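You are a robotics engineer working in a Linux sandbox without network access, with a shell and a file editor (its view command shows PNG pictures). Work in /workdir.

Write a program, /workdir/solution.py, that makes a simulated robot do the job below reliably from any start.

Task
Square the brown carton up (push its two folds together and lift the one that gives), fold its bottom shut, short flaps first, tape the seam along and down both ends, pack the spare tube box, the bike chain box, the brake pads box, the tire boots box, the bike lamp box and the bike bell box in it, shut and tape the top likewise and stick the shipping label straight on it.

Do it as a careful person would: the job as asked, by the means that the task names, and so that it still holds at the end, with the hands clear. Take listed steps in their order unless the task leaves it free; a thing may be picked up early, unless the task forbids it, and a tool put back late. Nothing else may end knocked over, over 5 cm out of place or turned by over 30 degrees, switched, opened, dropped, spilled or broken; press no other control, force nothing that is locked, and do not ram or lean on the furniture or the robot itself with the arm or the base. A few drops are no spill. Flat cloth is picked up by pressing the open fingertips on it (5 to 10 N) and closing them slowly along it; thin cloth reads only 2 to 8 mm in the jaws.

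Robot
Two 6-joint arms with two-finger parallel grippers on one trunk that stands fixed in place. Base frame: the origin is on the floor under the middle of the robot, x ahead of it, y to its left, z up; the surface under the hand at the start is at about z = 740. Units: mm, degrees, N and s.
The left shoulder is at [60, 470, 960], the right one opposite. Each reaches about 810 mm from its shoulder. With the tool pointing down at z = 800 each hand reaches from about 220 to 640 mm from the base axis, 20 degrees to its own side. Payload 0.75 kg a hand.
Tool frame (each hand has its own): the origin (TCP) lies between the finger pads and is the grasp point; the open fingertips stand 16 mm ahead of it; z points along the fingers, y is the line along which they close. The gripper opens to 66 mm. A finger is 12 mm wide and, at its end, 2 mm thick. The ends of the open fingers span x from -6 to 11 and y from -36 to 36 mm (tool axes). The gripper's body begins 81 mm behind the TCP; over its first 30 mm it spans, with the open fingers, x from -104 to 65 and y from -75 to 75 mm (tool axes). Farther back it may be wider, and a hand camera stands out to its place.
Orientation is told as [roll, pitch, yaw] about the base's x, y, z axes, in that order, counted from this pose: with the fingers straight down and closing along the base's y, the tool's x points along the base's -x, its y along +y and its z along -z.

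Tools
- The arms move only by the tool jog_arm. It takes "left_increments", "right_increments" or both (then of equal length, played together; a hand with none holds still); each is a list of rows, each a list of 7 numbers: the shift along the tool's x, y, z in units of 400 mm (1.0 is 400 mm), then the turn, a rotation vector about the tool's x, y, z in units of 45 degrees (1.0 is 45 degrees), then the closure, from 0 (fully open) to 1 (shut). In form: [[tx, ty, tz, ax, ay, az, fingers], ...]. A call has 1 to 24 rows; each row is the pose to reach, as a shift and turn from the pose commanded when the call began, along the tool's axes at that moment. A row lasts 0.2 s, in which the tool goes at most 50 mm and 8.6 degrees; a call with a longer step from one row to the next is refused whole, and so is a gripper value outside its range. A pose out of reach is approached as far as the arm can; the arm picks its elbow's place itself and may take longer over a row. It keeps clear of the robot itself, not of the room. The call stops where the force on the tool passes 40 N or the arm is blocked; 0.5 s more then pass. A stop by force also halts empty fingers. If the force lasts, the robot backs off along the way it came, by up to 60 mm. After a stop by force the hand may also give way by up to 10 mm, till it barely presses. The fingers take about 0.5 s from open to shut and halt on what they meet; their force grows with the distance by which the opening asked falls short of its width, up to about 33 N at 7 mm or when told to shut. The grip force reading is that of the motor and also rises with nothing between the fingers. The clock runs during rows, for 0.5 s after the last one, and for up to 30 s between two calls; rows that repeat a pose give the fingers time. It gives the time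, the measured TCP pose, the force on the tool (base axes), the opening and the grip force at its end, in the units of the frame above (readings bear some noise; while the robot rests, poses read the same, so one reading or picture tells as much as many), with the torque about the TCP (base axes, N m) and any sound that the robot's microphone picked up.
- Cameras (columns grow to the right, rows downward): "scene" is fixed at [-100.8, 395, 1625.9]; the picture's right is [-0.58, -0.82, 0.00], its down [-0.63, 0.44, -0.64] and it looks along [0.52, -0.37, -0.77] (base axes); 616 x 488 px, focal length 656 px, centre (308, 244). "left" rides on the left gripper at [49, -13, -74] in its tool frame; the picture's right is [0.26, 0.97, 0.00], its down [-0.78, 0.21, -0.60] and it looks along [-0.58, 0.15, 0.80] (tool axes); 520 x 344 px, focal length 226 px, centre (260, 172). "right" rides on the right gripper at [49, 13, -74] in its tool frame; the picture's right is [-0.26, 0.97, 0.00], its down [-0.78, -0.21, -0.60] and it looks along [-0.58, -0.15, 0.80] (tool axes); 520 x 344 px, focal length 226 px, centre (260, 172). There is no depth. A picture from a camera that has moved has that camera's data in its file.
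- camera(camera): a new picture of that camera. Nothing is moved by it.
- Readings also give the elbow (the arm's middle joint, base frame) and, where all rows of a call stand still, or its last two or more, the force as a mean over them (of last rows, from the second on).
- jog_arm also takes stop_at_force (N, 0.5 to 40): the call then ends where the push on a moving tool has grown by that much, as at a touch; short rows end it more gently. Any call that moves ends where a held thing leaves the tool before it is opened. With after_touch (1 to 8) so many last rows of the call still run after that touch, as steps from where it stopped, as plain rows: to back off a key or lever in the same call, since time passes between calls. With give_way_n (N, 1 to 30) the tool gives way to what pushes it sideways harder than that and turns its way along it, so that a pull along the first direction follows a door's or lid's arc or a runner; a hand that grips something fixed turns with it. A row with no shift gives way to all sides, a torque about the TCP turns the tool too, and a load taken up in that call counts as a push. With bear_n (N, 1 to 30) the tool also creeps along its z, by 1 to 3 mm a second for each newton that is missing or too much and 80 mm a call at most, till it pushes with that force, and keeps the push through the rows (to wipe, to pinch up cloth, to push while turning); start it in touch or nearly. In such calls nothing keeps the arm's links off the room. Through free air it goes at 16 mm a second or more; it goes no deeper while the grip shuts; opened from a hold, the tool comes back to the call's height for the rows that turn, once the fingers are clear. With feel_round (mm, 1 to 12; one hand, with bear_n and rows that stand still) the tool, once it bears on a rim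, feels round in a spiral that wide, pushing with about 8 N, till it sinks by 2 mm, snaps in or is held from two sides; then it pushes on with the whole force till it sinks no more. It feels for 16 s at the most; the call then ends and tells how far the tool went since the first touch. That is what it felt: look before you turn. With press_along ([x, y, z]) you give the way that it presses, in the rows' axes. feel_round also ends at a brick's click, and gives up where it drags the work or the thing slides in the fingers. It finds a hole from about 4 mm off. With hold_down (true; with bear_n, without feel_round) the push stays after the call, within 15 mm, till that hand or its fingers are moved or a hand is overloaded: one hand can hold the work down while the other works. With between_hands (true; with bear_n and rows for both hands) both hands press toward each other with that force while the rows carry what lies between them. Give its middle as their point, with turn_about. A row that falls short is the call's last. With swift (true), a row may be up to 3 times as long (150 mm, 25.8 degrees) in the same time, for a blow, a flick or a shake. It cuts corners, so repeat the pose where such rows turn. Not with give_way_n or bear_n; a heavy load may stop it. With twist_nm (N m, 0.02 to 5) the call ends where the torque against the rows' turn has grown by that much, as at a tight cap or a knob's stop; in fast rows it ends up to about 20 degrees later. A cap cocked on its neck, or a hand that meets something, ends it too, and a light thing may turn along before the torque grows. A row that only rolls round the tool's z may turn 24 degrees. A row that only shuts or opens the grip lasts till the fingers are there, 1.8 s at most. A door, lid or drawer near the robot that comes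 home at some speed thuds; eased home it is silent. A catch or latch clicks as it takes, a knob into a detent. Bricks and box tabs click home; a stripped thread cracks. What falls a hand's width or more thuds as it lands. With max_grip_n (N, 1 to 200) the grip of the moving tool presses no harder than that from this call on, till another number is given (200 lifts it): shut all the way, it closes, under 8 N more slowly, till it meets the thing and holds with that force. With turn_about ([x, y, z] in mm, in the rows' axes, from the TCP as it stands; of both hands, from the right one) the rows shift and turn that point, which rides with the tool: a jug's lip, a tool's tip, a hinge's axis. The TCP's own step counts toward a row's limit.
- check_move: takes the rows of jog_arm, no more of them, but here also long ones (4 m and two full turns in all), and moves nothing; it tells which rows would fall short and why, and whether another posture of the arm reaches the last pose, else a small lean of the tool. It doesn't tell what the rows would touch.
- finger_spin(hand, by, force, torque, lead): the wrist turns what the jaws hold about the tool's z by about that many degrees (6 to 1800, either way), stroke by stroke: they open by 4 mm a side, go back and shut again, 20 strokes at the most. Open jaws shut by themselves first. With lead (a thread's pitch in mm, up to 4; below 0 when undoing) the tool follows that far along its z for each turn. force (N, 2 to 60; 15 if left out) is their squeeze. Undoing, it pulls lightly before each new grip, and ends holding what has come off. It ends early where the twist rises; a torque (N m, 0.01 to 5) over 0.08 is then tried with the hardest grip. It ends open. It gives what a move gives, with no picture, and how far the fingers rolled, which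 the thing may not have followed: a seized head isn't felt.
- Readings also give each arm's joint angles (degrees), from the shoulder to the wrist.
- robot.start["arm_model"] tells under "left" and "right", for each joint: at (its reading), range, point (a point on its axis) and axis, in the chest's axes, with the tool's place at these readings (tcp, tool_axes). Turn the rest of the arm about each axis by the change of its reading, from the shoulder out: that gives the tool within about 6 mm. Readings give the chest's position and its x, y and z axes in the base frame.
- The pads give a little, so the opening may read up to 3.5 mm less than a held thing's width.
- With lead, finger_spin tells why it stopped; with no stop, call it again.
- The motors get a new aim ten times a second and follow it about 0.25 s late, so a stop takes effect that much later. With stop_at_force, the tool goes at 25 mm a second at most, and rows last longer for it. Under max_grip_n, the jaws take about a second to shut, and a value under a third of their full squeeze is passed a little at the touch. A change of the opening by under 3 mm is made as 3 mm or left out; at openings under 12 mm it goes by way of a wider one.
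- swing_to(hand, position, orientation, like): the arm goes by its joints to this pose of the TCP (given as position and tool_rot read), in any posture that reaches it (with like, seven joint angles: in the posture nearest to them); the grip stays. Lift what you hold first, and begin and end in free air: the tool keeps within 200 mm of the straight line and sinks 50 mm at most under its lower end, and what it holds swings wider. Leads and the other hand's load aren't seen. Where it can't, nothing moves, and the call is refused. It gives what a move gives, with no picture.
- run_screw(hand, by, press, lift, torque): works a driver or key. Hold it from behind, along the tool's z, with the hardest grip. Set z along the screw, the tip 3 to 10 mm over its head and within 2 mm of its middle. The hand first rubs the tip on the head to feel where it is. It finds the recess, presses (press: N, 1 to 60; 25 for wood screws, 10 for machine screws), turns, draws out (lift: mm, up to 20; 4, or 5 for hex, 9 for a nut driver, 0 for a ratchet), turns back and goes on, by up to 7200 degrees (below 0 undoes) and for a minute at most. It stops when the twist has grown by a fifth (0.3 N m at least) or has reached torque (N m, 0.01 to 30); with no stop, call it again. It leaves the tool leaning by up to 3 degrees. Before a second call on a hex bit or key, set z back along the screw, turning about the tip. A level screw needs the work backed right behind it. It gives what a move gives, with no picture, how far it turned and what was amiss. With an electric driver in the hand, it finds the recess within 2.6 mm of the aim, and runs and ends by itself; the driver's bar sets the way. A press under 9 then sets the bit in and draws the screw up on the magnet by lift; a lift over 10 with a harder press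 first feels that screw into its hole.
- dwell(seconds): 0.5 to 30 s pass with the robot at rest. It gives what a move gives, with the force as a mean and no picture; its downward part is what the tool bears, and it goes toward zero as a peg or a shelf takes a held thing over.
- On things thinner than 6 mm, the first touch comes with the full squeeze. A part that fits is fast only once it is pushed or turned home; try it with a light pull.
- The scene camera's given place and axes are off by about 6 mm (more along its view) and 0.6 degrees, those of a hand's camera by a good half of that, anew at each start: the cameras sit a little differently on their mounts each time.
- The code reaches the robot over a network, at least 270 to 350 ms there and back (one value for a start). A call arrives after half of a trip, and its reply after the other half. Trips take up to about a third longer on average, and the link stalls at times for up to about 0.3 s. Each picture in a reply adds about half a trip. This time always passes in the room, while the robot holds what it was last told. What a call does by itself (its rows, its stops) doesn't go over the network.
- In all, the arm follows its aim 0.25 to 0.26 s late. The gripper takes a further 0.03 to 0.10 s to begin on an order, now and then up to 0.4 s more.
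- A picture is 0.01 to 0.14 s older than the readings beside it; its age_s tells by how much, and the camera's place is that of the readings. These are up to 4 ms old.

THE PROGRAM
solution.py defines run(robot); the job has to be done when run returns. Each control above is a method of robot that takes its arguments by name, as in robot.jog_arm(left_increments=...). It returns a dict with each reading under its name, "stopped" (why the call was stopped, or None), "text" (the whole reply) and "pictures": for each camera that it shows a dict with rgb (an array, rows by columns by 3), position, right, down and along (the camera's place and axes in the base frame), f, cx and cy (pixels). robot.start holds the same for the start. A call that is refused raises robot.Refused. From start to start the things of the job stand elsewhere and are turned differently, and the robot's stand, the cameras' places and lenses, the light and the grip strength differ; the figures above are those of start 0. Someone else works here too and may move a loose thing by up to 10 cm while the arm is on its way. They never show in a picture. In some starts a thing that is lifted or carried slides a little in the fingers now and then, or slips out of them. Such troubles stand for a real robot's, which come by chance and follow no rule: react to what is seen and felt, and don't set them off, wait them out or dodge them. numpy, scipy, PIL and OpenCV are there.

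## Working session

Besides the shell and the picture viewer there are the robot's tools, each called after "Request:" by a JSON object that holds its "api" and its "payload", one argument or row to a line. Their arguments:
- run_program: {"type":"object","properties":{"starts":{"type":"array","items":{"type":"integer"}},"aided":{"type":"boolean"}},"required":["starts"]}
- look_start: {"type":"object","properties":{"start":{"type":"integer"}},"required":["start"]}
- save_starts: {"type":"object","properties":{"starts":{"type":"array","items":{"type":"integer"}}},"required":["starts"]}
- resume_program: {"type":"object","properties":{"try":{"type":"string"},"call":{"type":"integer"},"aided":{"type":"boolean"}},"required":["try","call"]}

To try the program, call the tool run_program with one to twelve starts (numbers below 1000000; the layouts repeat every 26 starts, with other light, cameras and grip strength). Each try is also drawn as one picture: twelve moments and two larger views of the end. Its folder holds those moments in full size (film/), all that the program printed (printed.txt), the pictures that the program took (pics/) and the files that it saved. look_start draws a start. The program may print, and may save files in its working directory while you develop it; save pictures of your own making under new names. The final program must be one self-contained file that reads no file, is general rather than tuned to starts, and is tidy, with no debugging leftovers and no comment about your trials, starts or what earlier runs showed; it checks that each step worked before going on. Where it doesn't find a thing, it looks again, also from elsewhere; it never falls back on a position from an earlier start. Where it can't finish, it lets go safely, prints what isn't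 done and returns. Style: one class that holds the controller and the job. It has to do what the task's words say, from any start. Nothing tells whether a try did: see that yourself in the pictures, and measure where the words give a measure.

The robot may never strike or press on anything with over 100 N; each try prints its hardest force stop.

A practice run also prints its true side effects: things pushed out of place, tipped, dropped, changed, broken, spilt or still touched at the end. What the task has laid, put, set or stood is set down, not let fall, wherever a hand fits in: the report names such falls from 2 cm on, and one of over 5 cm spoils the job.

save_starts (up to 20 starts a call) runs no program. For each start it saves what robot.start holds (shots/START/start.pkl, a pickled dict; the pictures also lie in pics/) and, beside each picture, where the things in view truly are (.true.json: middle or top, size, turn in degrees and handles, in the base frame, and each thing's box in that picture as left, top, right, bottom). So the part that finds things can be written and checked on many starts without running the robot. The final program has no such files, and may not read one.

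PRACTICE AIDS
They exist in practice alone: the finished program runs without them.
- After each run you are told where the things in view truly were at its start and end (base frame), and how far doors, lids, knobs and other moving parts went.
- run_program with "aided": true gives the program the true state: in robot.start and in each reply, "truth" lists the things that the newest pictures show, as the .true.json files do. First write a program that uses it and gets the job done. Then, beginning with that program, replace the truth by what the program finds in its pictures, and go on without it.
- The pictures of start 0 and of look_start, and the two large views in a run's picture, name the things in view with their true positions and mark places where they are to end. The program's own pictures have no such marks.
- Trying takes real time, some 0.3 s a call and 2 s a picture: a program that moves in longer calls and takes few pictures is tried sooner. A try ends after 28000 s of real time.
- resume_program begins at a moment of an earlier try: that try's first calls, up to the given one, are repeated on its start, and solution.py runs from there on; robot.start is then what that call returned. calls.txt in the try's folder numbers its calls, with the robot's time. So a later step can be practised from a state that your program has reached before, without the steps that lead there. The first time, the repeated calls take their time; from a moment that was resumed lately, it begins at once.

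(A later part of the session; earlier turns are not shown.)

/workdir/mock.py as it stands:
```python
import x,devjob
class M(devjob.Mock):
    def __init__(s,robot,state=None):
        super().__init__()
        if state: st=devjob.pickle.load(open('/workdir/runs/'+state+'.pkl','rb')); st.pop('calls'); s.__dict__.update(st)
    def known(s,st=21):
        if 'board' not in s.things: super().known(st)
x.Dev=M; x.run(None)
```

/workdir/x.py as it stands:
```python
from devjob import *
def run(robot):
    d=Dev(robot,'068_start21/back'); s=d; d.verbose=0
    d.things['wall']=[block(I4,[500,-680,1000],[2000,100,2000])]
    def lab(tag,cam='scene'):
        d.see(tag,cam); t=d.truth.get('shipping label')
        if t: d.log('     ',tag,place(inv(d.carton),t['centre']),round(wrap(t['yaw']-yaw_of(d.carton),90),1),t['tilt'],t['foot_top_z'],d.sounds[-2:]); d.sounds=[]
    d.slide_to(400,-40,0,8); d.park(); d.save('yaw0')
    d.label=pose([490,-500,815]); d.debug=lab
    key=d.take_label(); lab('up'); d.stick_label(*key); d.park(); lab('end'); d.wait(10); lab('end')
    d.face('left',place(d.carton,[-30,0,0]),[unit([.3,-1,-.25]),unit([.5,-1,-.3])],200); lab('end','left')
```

```bash
cd /workdir && ls && wc -l src/*.py devjob.py mock.py x.py
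```

```text
__pycache__
body.pkl
build.sh
cal.pkl
calfit.py
calfit2.py
ctl.py
dev.py
devjob.py
e_cal.py
e_flap.py
e_gun.py
e_hold.py
e_long.py
e_sag.py
e_shape.py
e_sq.py
e_sq2.py
e_sq3.py
e_sq4.py
e_tape.py
e_tape2.py
e_turn.py
e_yaw.py
geo.py
job.py
kin.py
last.sh
mock.py
mont.py
ortho.py
pics
runs
s_gun.py
s_mock.py
s_tape.py
s_views.py
sagfit.py
shots
solution.py
src
start0
stiff.py
t1.py
t2.py
t3.py
t4.py
t5.py
up.py
v
x.py
x_keep.py
x_top.py
  343 src/p0_head.py
  251 src/p1_ctl.py
    0 src/p2_see.py
  434 src/p3_job.py
  127 devjob.py
    8 mock.py
   11 x.py
 1174 total
```

```bash
cd /workdir && cat src/p0_head.py
```

```text
"""Erects a carton, tapes its bottom, packs six boxes, tapes its top and labels it.

Poses are 4 x 4 matrices in the base frame (mm), angles are in degrees. The carton's pose is that of the middle of
its upper rim, with y along the seam and z out of the opening.
"""
import contextlib
import functools
import itertools
import math
from types import SimpleNamespace

import cv2
import numpy as np
from numpy.linalg import inv, norm
from scipy.optimize import least_squares
from scipy.spatial.transform import Rotation

X, Y, Z = np.eye(3)
HANDS = ('left', 'right')
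SIDE = {'left': 1, 'right': -1}
DOWN = np.diag([-1.0, 1.0, -1.0])
TABLE = 740.0

# The arms: joint ranges, and how their joints sag, stick and yield (degrees per N m; degrees; degrees per N m).
RANGE = np.array([[-175, 175], [-104, 70], [2, 178], [-175, 175], [-105, 126], [-175, 175.0]])
SAG = np.array([0, 0.14, 0.12, 0.9, 0.55, 3])
PLAY = np.array([0.15, 0.72, 0.4, 0.25, 0.27, 0.25])
YIELD = np.array([0.87, 0.25, 0.2, 0.8, 0.3, 3])
TIP = np.array([4, 0, 16.0])

# The carton: half its outer width and length, the walls' height, the flaps' depth.
HALF_W, HALF_L, WALL, FLAP = 83.0, 118.0, 101.0, 80.0
CARTON = ('walls', 'short flaps', 'long flaps')

# The tape gun as it lies on its side: x from the handle to the roller, y toward the tape's tail, z up.
ROLLER = np.array([141.5, -50.5, 0])
ROLLER_R = 12.0
GUN_Z = TABLE + 29
GRIP_X, GRIP_Z = -40.0, -4.0
TAB = 46.0

# The label: its length and width, and its height on the feeder. Its x points from its free end onto the feeder.
LABEL = (114.0, 76.0)
LABEL_Z = TABLE + 75

BOXES = {'spare tube box': (105, 50, 40), 'bike chain box': (100, 52, 24), 'brake pads box': (75, 45, 22),
         'tire boots box': (70, 40, 22), 'bike lamp box': (60, 45, 35), 'bike bell box': (55, 52, 38)}
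# Where each box goes, in this order: across and along the carton, and what it stands on, from the rim. Flat boxes
# lie at the ends and the rest in the middle, so that the short flaps can swing far in.
STOWAGE = {'bike chain box': (14, 66, -96), 'brake pads box': (20, -64, -96), 'spare tube box': (8, 0, -99),
           'bike bell box': (42, 0, -59), 'bike lamp box': (-23, 0, -59), 'tire boots box': (-28, 0, -24)}


# ---------------------------------------------------------------------------------------------------- geometry

def cos_sin(angle):
    return math.cos(math.radians(angle)), math.sin(math.radians(angle))


def rx(angle):
    c, s = cos_sin(angle)
    return np.array([[1, 0, 0], [0, c, -s], [0, s, c]])


def ry(angle):
    c, s = cos_sin(angle)
    return np.array([[c, 0, s], [0, 1, 0], [-s, 0, c]])


def rz(angle):
    c, s = cos_sin(angle)
    return np.array([[c, -s, 0], [s, c, 0], [0, 0, 1]])


def rot(vector):
    return Rotation.from_rotvec(vector, degrees=True).as_matrix()


def rotvec(R):
    return Rotation.from_matrix(R).as_rotvec(degrees=True)


def wrap(angle, period=360):
    return (angle + period / 2) % period - period / 2


def unit(v):
    return np.asarray(v, float) / norm(v)


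def cross(a, b):
    return np.array([a[1] * b[2] - a[2] * b[1], a[2] * b[0] - a[0] * b[2], a[0] * b[1] - a[1] * b[0]], float)


def axes(z, x):
    """The rotation with this z axis and its x axis as near to x as can be."""
    z = unit(z)
    y = unit(cross(z, x))
    return np.array([cross(y, z), y, z]).T


def pose(p, R=np.eye(3)):
    T = np.eye(4)
    T[:3, :3], T[:3, 3] = R, p
    return T


def place(T, points):
    return np.asarray(points, float) @ T[:3, :3].T + T[:3, 3]


def shift(T, by):
    return pose(T[:3, 3] + by, T[:3, :3])


def turn(T, R, about):
    return pose(about + R @ (T[:3, 3] - about), R @ T[:3, :3])


def blend(A, B, u):
    R = A[:3, :3] @ rot(u * rotvec(A[:3, :3].T @ B[:3, :3]))
    return pose(A[:3, 3] + u * (B[:3, 3] - A[:3, 3]), R)


def stretch(A, B, speed, rate):
    """In how many steps of at most speed mm and rate degrees A becomes B."""
    angle = math.degrees(math.acos(min(1, max(-1, ((A[:3, :3] * B[:3, :3]).sum() - 1) / 2))))
    return max(1, math.ceil(max(norm(B[:3, 3] - A[:3, 3]) / speed, angle / rate) - 1e-4))


def between(A, B, n):
    return [blend(A, B, k / n) for k in range(1, n)] + [B]


def dense(path):
    return path[:1] + [T for A, B in zip(path, path[1:]) for T in between(A, B, stretch(A, B, 36, 12))]


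def yaw_of(T):
    return math.degrees(math.atan2(T[1, 0], T[0, 0]))


def block(T, centre, size):
    """An obstacle: a cuboid with this centre and size in the frame T."""
    return T @ pose(centre), np.array(size) / 2


def distance(points, blocks):
    """The least distance from any point to any block; below 0 inside one."""
    least = 999.0
    for T, half in blocks:
        d = np.abs((points - T[:3, 3]) @ T[:3, :3]) - half
        d = d[d.max(1) < least]
        if len(d):
            least = min(least, (norm(np.maximum(d, 0), axis=1) + np.minimum(d.max(1), 0)).min())
    return least


def shell(x, y, z, step=13):
    """Points all over a cuboid with these extents."""
    lines = [np.linspace(a, b, int((b - a) / step) + 2) for a, b in (x, y, z)]
    points = np.array(list(itertools.product(*lines)))
    return points[np.any([(points[:, i] == v[0]) | (points[:, i] == v[-1]) for i, v in enumerate(lines)], axis=0)]


# -------------------------------------------------------------------------------------------------------- arms

def chain(hand, q):
    """The tool's pose, and a point on and the direction of each joint's axis."""
    s = -SIDE[hand]
    shoulder = np.array([60, -470 * s, 960.0])
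    R1 = rz(s * q[0])
    R3 = R1 @ ry(q[1] + q[2])
    R4 = R3 @ rz(s * q[3])
    R6 = R4 @ ry(q[4]) @ rz(s * q[5])
    elbow = shoulder + R1 @ ry(q[1]) @ [59.6, 0, 300]
    wrist = elbow + 300 * R3[:, 2]
    return (pose(wrist + 199.7 * R6[:, 2], R6), np.array([shoulder, shoulder, elbow, wrist, wrist, wrist]),
            np.array([s * Z, R1[:, 1], R1[:, 1], s * R3[:, 2], R4[:, 1], s * R6[:, 2]]))


def forward(hand, q):
    return chain(hand, q)[0]


def inverse(hand, T):
    """Both postures of the wrist that reach T; none if it is too far."""
    s = -SIDE[hand]
    w = T[:3, 3] - 199.7 * T[:3, 2] - [60, -470 * s, 960]
    level, upper = math.hypot(w[0], w[1]), math.hypot(59.6, 300)
    reach = math.hypot(level, w[2])
    if not 60 < reach < upper + 299:
        return []
    deg = math.degrees
    crank, pan = deg(math.atan2(59.6, 300)), deg(math.atan2(w[1], w[0]))
    lift = deg(math.atan2(level, w[2]) - math.acos((upper ** 2 + reach ** 2 - 9e4) / (2 * upper * reach))) - crank
    bend = 180 - deg(math.acos((upper ** 2 + 9e4 - reach ** 2) / (600 * upper))) + crank
    M = (rz(pan) @ ry(lift + bend)).T @ T[:3, :3]
    roll, spin = s * deg(math.atan2(M[1, 2], M[0, 2])), s * deg(math.atan2(M[2, 1], -M[2, 0]))
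    pitch = deg(math.acos(min(1, max(-1, M[2, 2]))))
    return [np.array([s * pan, lift, bend, roll, pitch, spin]),
            np.array([s * pan, lift, bend, wrap(roll + 180), -pitch, wrap(spin + 180)])]


def trace(hand, path, q):
    """The joint angles along a path that is begun near q; None if it leaves the arm's reach."""
    angles = []
    for T in path:
        postures = [q + wrap(p - q) for p in inverse(hand, T)]
        if not postures:
            return None
        q = min(postures, key=lambda p: np.abs(p - q).sum())
        angles.append(q)
    return np.array(angles)


def nudged(hand, q, by):
    """The posture nearest to q with the tool shifted, and free to turn a little."""
    goal = forward(hand, q)[:3, 3] + by
    return least_squares(lambda p: np.r_[forward(hand, p)[:3, 3] - goal, (p - q) / 3], q).x


def sweep(change):
    """About how far the hand's parts go (mm) with this change of the joints."""
    return norm(change * np.array([9, 9, 7, 3, 3.5, 2]))


def spare_range(angles):
    return np.minimum(angles - RANGE[:, 0], RANGE[:, 1] - angles).min()


def ease(angles):
    """How many degrees a path keeps from the joints' ends, a stretched elbow and a straight wrist."""
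    step = np.abs(np.diff(angles, axis=0)).max(initial=0)
    return min(2 * spare_range(angles) - 4, angles[:, 2].min() - 18, np.abs(angles[:, 4]).min() - 5, 45 - step)


def torques(hand, q, forces):
    """The joints' torques (N m) from forces, each given with its point in the tool's frame."""
    T, points, directions = chain(hand, q)
    return sum(((np.cross(place(T, at) - points, force) * directions).sum(1) for force, at in forces), np.zeros(6)) / 1e3


def own_weight(hand, q):
    T, points, directions = chain(hand, q)
    shoulder, _, elbow, wrist = points[:4]
    masses = ((0.8, shoulder + 0.7 * (elbow - shoulder), 1), (0.32, elbow + 0.35 * (wrist - elbow), 2),
              (0.41, elbow + 0.85 * (wrist - elbow), 3), (0.12, wrist, 4), (0.7, wrist + T[:3, :3] @ [-8, 0, 85], 5))
    return 9.81e-3 * sum(mass * (np.cross(centre - points, -Z) * directions).sum(1) * (np.arange(6) <= last)
                         for mass, centre, last in masses)


@functools.lru_cache(None)
def hand_shape(hand, gap, bare):
    """Points on a hand that is open by gap, without the last `bare` mm of its fingers."""
    camera = -13 * SIDE[hand]
    parts = [shell((-37, 30), (-75, 75), (-108, -81)), shell((43, 67), (camera - 12, camera + 12), (-97, -73)),
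             shell((-125, -60), (-25, 25), (-145, -92)), shell((-35, 35), (-30, 30), (-200, -108), 24)]
    for z in np.arange(16 - bare, -82, -9):
        k = min(76, 16 - z) / 76
        parts.append([[x, s * y, z] for x in (-1 - 29 * k, 4 - 3 * k, 9 + 23 * k)
                      for y in (gap / 2 + 6.6 * k, gap / 2 + 2 + 32 * k) for s in (1, -1)])
    return np.vstack(parts)


def arm_blocks(hand, q):
    """An arm as an obstacle for the other one."""
    T, points, _ = chain(hand, q)
    elbow, wrist = points[2:4]
    return [block(T, [0, 0, -32], [50, 90, 96]), block(T, [12, 0, -92], [110, 150, 36]),
            block(T, [-92, 0, -118], [66, 50, 54]), block(T, [0, 0, -165], [70, 64, 120]),
            block(pose((elbow + wrist) / 2, axes(wrist - elbow, Y + 0.01 * X)), [0, 0, 0], [60, 60, 300])]


def tip_at(point, R):
    return pose(point - R @ TIP, R)


def touching(point, normal, R, off=0):
    """Shut fingers, turned by R, that touch a face with this outward normal at point (or stand off it)."""
    across = np.abs(R.T @ normal)
    return tip_at(point + normal * (off + 5 * across[0] + 2 * across[1]), R)


def chisel(toward, tilt, flip):
    """Fingers that lean by tilt toward a level direction and close in that plane."""
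    c, s = cos_sin(tilt)
    return axes(unit(toward) * s - Z * c, flip * cross(Z, toward))


def fork(toward, tilt, flip=1):
    """Fingers that lean likewise but close level; with flip 1 the camera is on their underside."""
    c, s = cos_sin(tilt)
    return axes(unit(toward) * s - Z * c, flip * (-unit(toward) * c - Z * s))


# --------------------------------------------------------------------------------------------------- the carton

def flap_frame(carton, out, angle):
    """On the hinge of the flap on the side `out`: x along the flap, z out of its outer face. 90 is shut."""
    c, s = cos_sin(angle)
    hinge = out * (HALF_W - 1.5) if abs(out[0]) > 0.5 else out * (HALF_L - 1.5) - 3.5 * Z
    return carton @ pose(hinge, axes(out * c + Z * s, Z * c - out * s))


def flap_block(carton, out, angle):
    return block(flap_frame(carton, out, angle), [FLAP / 2, 0, 0], [FLAP, 232 if abs(out[0]) > 0.5 else 160, 3])


def wall_blocks(carton, depth):
    return [block(flap_frame(carton, out, 0), [-depth / 2, 0, 0], [depth, 236 if abs(out[0]) > 0.5 else 166, 3])
            for out in (X, -X, Y, -Y)]


def on_wall(carton, out, depth, swing, flip, off=0, along=0):
    """Shut fingers on the wall `out`, at a lean where they grip; swing turns the lean away from the carton's -z."""
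    c, s = cos_sin(swing)
    lean = -Z * c + cross(out, Z) * s
    R = rot(47 * cross(lean, out)) @ axes(-out, flip * cross(out, lean))
    half = HALF_W if abs(out[0]) > 0.5 else HALF_L
    return carton @ touching(out * half - Z * depth + cross(Z, out) * along, out, R, off)


# ------------------------------------------------------------------------------------------------- the tape gun

def gun_grip(lean, x, z, skew=0):
    """The hand on the gun's handle, in the gun's frame."""
    c, s = cos_sin(lean)
    return pose([x, -16.5, z], rz(skew) @ axes([s, 0, -c], X))


def gun_pose(roller, travel, nod):
    """The gun with its roller at that point; nod below 0 leans its handle into the level direction of travel."""
    c, s = cos_sin(nod)
    R = axes(cross(Z, travel), -Z * c + travel * s)
    return pose(roller - R @ ROLLER, R)


def gun_blocks(gun):
    return [block(gun, [35.5, 10, -2], [104, 104, 54]), block(gun, [-88, -16.5, 0], [130, 22, 32]),
            block(gun, [120, -32, -2], [68, 62, 54])]
```

```bash
cd /workdir && cat src/p1_ctl.py
```

```text
class Packer:
    """The controller of both arms, their eyes, and the job."""

    def __init__(self, robot):
        self.robot = robot
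        self.reading = robot.start
        self.sounds = []
        self.arms = {h: SimpleNamespace(offset=np.zeros(6), q=self.joints(h), sent=self.read_pose(h), play=np.zeros(6),
                                        grip=0.0, push=np.zeros(3), contact=TIP, load=None, cargo=None)
                     for h in HANDS}
        self.things = {'table': [block(np.eye(4), [500, 0, TABLE - 50], [2000, 2000, 100])],
                       'platform': [block(np.eye(4), [0, 0, 735], [350, 1200, 204])]}
        self.carton = self.held = None

    # ---------------------------------------------------------------------------------------------- controller

    def call(self, name, **arguments):
        reply = getattr(self.robot, name)(**arguments)
        if 'left_position' in reply:
            self.reading = reply
        if reply.get('heard'):
            self.sounds.append(str(reply['heard']))
        return reply

    def wait(self, seconds):
        self.call('dwell', seconds=seconds)

    def joints(self, hand):
        return np.delete(self.reading[hand + '_joint angles'], 2)

    def read_pose(self, hand):
        R = Rotation.from_euler('xyz', self.reading[hand + '_tool_rot'], degrees=True).as_matrix()
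        return pose(self.reading[hand + '_position'], R @ DOWN)

    def gap(self, hand):
        return self.reading[hand + '_finger_gap']

    def where(self, hand):
        """Where the tool truly is."""
        return forward(hand, self.joints(hand) + self.arms[hand].offset)

    def aim(self, hand):
        """Where the tool is meant to be."""
        return forward(hand, self.arms[hand].q)

    def order(self, hand, q, play, push):
        """The joint angles to ask for, so that the soft arm comes to q and pushes with that force."""
        arm = self.arms[hand]
        forces = [(push, arm.contact)] + ([(9.81 * arm.load[0] * Z, arm.load[1])] if arm.load else [])
        return q - arm.offset - SAG * own_weight(hand, q) + PLAY * play + YIELD * torques(hand, q, forces)

    def go(self, paths=None, speed=30, rate=6, push=None, grip=None, rows=1, hold=0, **options):
        """Moves the hands together along their paths, at most speed mm and rate degrees a row.

        push gives the force that a hand is to reach on the way, grip its closure. A stop raises an error, unless
        stop_at_force asks for it; then the result is True.
        """
        paths = {h: list(p) if isinstance(p, list) else [p] for h, p in (paths or {}).items()}
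        push, grip = push or {}, grip or {}
        for hand in (*push, *grip):
            paths.setdefault(hand, [self.aim(hand)])
        legs = max(map(len, paths.values()))
        paths = {h: [self.aim(h)] + p + p[-1:] * (legs - len(p)) for h, p in paths.items()}
        poses = {h: [] for h in paths}
        for i in range(legs):
            ends = [p[i:i + 2] for p in paths.values()]
            n = max(rows, *(stretch(A, B, speed, rate) for A, B in ends))
            for hand, (A, B) in zip(paths, ends):
                poses[hand] += between(A, B, n)
        return self.follow({h: trace(h, p, self.arms[h].q) for h, p in poses.items()}, push, grip, hold, options)

    def bend(self, hand, q, speed=25):
        """Goes straight in the joints to q, easing in and out, at about speed mm a row."""
        start = self.arms[hand].q
        shares = (1 - np.cos(np.linspace(0, np.pi, math.ceil(sweep(q - start) / speed) + 3)[1:])) / 2
        self.follow({hand: start + np.outer(shares, q - start)}, {}, {}, 0, {})

    def follow(self, angles, push, grip, hold, options):
        steps = {h: self.steps(h, a, push.get(h), hold) for h, a in angles.items()}
        for i in reversed(range(max(map(len, steps.values())))):
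            ends = {h: (s[i - 1][0] if i else self.arms[h].sent, s[i][0]) for h, s in steps.items()}
            n = max(stretch(A, B, 45, 8) for A, B in ends.values())
            for hand, some in steps.items():
                some[i:i + 1] = [(T, *some[i][1:]) for T in between(*ends[hand], n)]
        for hand, closure in grip.items():
            self.arms[hand].grip = closure
        while any(steps.values()):
            if self.send({h: s[:24] for h, s in steps.items()}, options):
                return True
            steps = {h: s[24:] for h, s in steps.items()}
        return False

    def steps(self, hand, angles, push, hold):
        arm = self.arms[hand]
        if angles is None or spare_range(angles - arm.offset) < 0.5:
            raise RuntimeError(f'the {hand} arm cannot follow its path')
        change = 0 if push is None else push - arm.push
        steps, last, play = [], arm.q, arm.play
        for i, q in enumerate(angles):
            last, play = q, np.clip(play + (q - last) / 0.25, -1, 1)
            force = arm.push + change * (i + 1) / len(angles)
            steps.append((forward(hand, self.order(hand, q, play, force)), q, play, force))
        return steps + steps[-1:] * hold

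    def send(self, steps, options):
        increments = {}
        for hand, some in steps.items():
            arm = self.arms[hand]
            moves = [inv(arm.sent) @ step[0] for step in some]
            increments[hand + '_increments'] = [
                [*map(float, M[:3, 3] / 400), *map(float, rotvec(M[:3, :3]) / 45), float(arm.grip)] for M in moves]
        reply = self.call('jog_arm', **increments, **options)
        for hand, some in steps.items():
            arm = self.arms[hand]
            arm.sent, arm.q, arm.play, arm.push = some[-1]
        if reply['stopped'] or any('out of reach' in key for key in reply):
            short = max(norm(self.where(hand)[:3, 3] - self.aim(hand)[:3, 3]) for hand in steps)
            for hand in steps:
                arm = self.arms[hand]
                arm.sent, arm.q, arm.push = self.read_pose(hand), self.joints(hand) + arm.offset, np.zeros(3)
            if 'stop_at_force' not in options and (reply['stopped'] or short > 20):
                raise RuntimeError(f"a move was cut short ({reply['stopped'] or 'out of reach'})")
        return bool(reply['stopped'])

    def swing(self, hand, q):
        """Goes straight in the joints to q in short swings; unlike rows, these can pass a straight wrist."""
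        arm = self.arms[hand]
        arm.play, arm.push = np.clip(arm.play + (q - arm.q) / 0.25, -1, 1), np.zeros(3)
        for goal in np.linspace(arm.q, q, math.ceil(sweep(q - arm.q) / 90) + 1)[1:]:
            asked = self.order(hand, goal, arm.play, arm.push)
            T = forward(hand, asked)
            angles = Rotation.from_matrix(T[:3, :3] @ DOWN).as_euler('xyz', degrees=True)
            try:
                reply = self.call('swing_to', hand=hand, position=T[:3, 3].tolist(), orientation=angles.tolist(),
                                  like=np.insert(asked, 2, 0).tolist())
            except self.robot.Refused:
                self.bend(hand, goal, 8)
                continue
            arm.sent, arm.q = T, goal
            if reply['stopped']:
                arm.sent, arm.q = self.read_pose(hand), self.joints(hand) + arm.offset
                raise RuntimeError(f"a swing was cut short ({reply['stopped']})")

    # ------------------------------------------------------------------------------------------------ planning

    def world(self, *without):
        return [b for name, blocks in self.things.items() if name not in without for b in blocks]

    def other_arm(self, hand):
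        other = HANDS[hand == 'left']
        held = gun_blocks(self.aim(other) @ self.held) if other == 'right' and self.held is not None else []
        return arm_blocks(other, self.arms[other].q) + held

    def room(self, hand, q, blocks, gap=0, bare=0):
        """How far the hand, its cargo and the forearm keep from the blocks."""
        T, points, _ = chain(hand, q)
        shape, cargo = hand_shape(hand, gap, bare), self.arms[hand].cargo
        if cargo is not None:
            shape = np.vstack([shape, cargo])
        near = [b for b in blocks if distance(place(T, [[0, 0, -80]]), [b]) < 300]
        return min(distance(place(T, shape), near), distance(np.linspace(points[2], points[3], 8), blocks) - 32)

    def plan(self, hand, ways, blocks, gap=0, bare=25, here=False, enough=20, least=0):
        """Of the ways ({key: path}) the one with most ease and room: its key, path, first posture and score."""
        arm, options = self.arms[hand], []
        for key, path in ways.items():
            poses = dense(path)
            for q in [arm.q] if here else inverse(hand, path[0]):
                angles = trace(hand, poses, q)
                spare = least if angles is None else ease(angles - arm.offset)
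                if spare > least:
                    options.append((min(spare, enough) + spare / 50 - np.abs(angles[0] - arm.q).sum() / 300, key, angles))
        best = None
        for bound, key, angles in sorted(options, key=lambda option: -option[0]):
            if best and bound < best.score:
                break
            score = bound
            for q in angles[::-1]:
                score = min(score, 1.5 * self.room(hand, q, blocks, gap, bare) + bound / 50)
                if score < (best.score if best else least - 3):
                    break
            else:
                best = SimpleNamespace(key=key, path=ways[key], q=angles[0], score=score)
        if not best:
            raise RuntimeError(f'the {hand} arm finds no free way')
        return best

    def route(self, hand, start, goal):
        """Postures between which the arm can swing straight from start to goal, well clear of all things."""
        blocks, gap = self.world() + self.other_arm(hand), 10 * round(self.gap(hand) / 10)
        ends = [(p, self.room(hand, p, blocks, gap)) for p in (start, goal)]
        chance = np.random.default_rng(0)

        @functools.lru_cache(None)
        def free(a, b, wanted):
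            return all(self.room(hand, p, blocks, gap) > min(wanted, *(room - 3 + sweep(p - q) / 12 for q, room in ends))
                       for p in np.linspace(a, b, math.ceil(sweep(np.subtract(b, a)) / 35) + 2))

        def exits(q, wanted):
            back = -forward(hand, q)[:3, 2]
            firsts = [[q]] + [[q, nudged(hand, q, by)] for by in (90 * Z, 70 * back, 50 * (back + Z))]
            changes = [[-out, -by, -by / 4, 0, 0, 0] for by, out in ((12, 0), (25, 0), (25, 20), (40, 0), (50, 30))]
            changes += list(chance.normal([-5, -25, -5, 0, 0, 0], [20, 15, 15, 30, 30, 30], (6, 6)))
            ways = firsts + [way + [way[-1] + change] for way in firsts for change in changes]
            ways = [[tuple(np.clip(p, RANGE[:, 0] + 8, RANGE[:, 1] - 8)) if i else tuple(p) for i, p in enumerate(way)]
                    for way in ways]
            return [way for way in ways if all(free(a, b, wanted) for a, b in zip(way, way[1:]))]

        for wanted in (25, 12, 12):
            if free(tuple(start), tuple(goal), wanted):
                return [goal]
            routes = [out + back[::-1] for out, back in itertools.product(exits(start, wanted), exits(goal, wanted))]
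            for stops in sorted(routes, key=lambda r: sum(map(sweep, np.diff(r, axis=0))) + 60 * len(r))[:600]:
                if all(free(a, b, wanted) for a, b in zip(stops, stops[1:])):
                    return np.array(stops[1:])
        raise RuntimeError(f'the {hand} arm finds no way through the air')

    def travel(self, hand, q):
        """Brings the arm through free air to the posture q."""
        arm = self.arms[hand]
        for stop in self.route(hand, arm.q, q):
            line = np.linspace(arm.q, stop, 60)
            for straight, part in itertools.groupby(line, lambda p: abs(p[4] - arm.offset[4]) < 10):
                (self.swing if straight else self.bend)(hand, list(part)[-1])

    def park(self, *hands):
        """Takes the hands aside and out of the scene camera's view."""
        for hand in hands or HANDS:
            self.travel(hand, np.array([5, -25, 95, 0, 75, 0.0]))

    def face(self, hand, point, sights, far):
        """Brings the hand's camera to look at a point along one of the lines of sight, past the open fingers."""
        gaze, ways = axes([-0.33, 0.09 * SIDE[hand], 0.94], X), {}
        for (i, sight), roll in itertools.product(enumerate(sights), range(0, 360, 20)):
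            R = axes(sight, X + 0.01 * Y) @ rz(roll) @ gaze.T
            ways[i, roll] = [pose(point - far * unit(sight) - R @ [49, -13 * SIDE[hand], -74], R)]
        plan = self.plan(hand, ways, self.world() + self.other_arm(hand), 66, 0, enough=30, least=8)
        self.go(grip={hand: 0})
        self.travel(hand, plan.q)

    def both(self, plans):
        """Brings both hands to the start of their plans; where one is in the other's way, it goes first."""
        for order in (HANDS, HANDS[::-1]):
            first, second = order
            if self.room(first, plans[first].q, self.other_arm(first)) > 30:
                break
        else:
            self.park(second)
        self.travel(first, plans[first].q)
        self.travel(second, plans[second].q)
```

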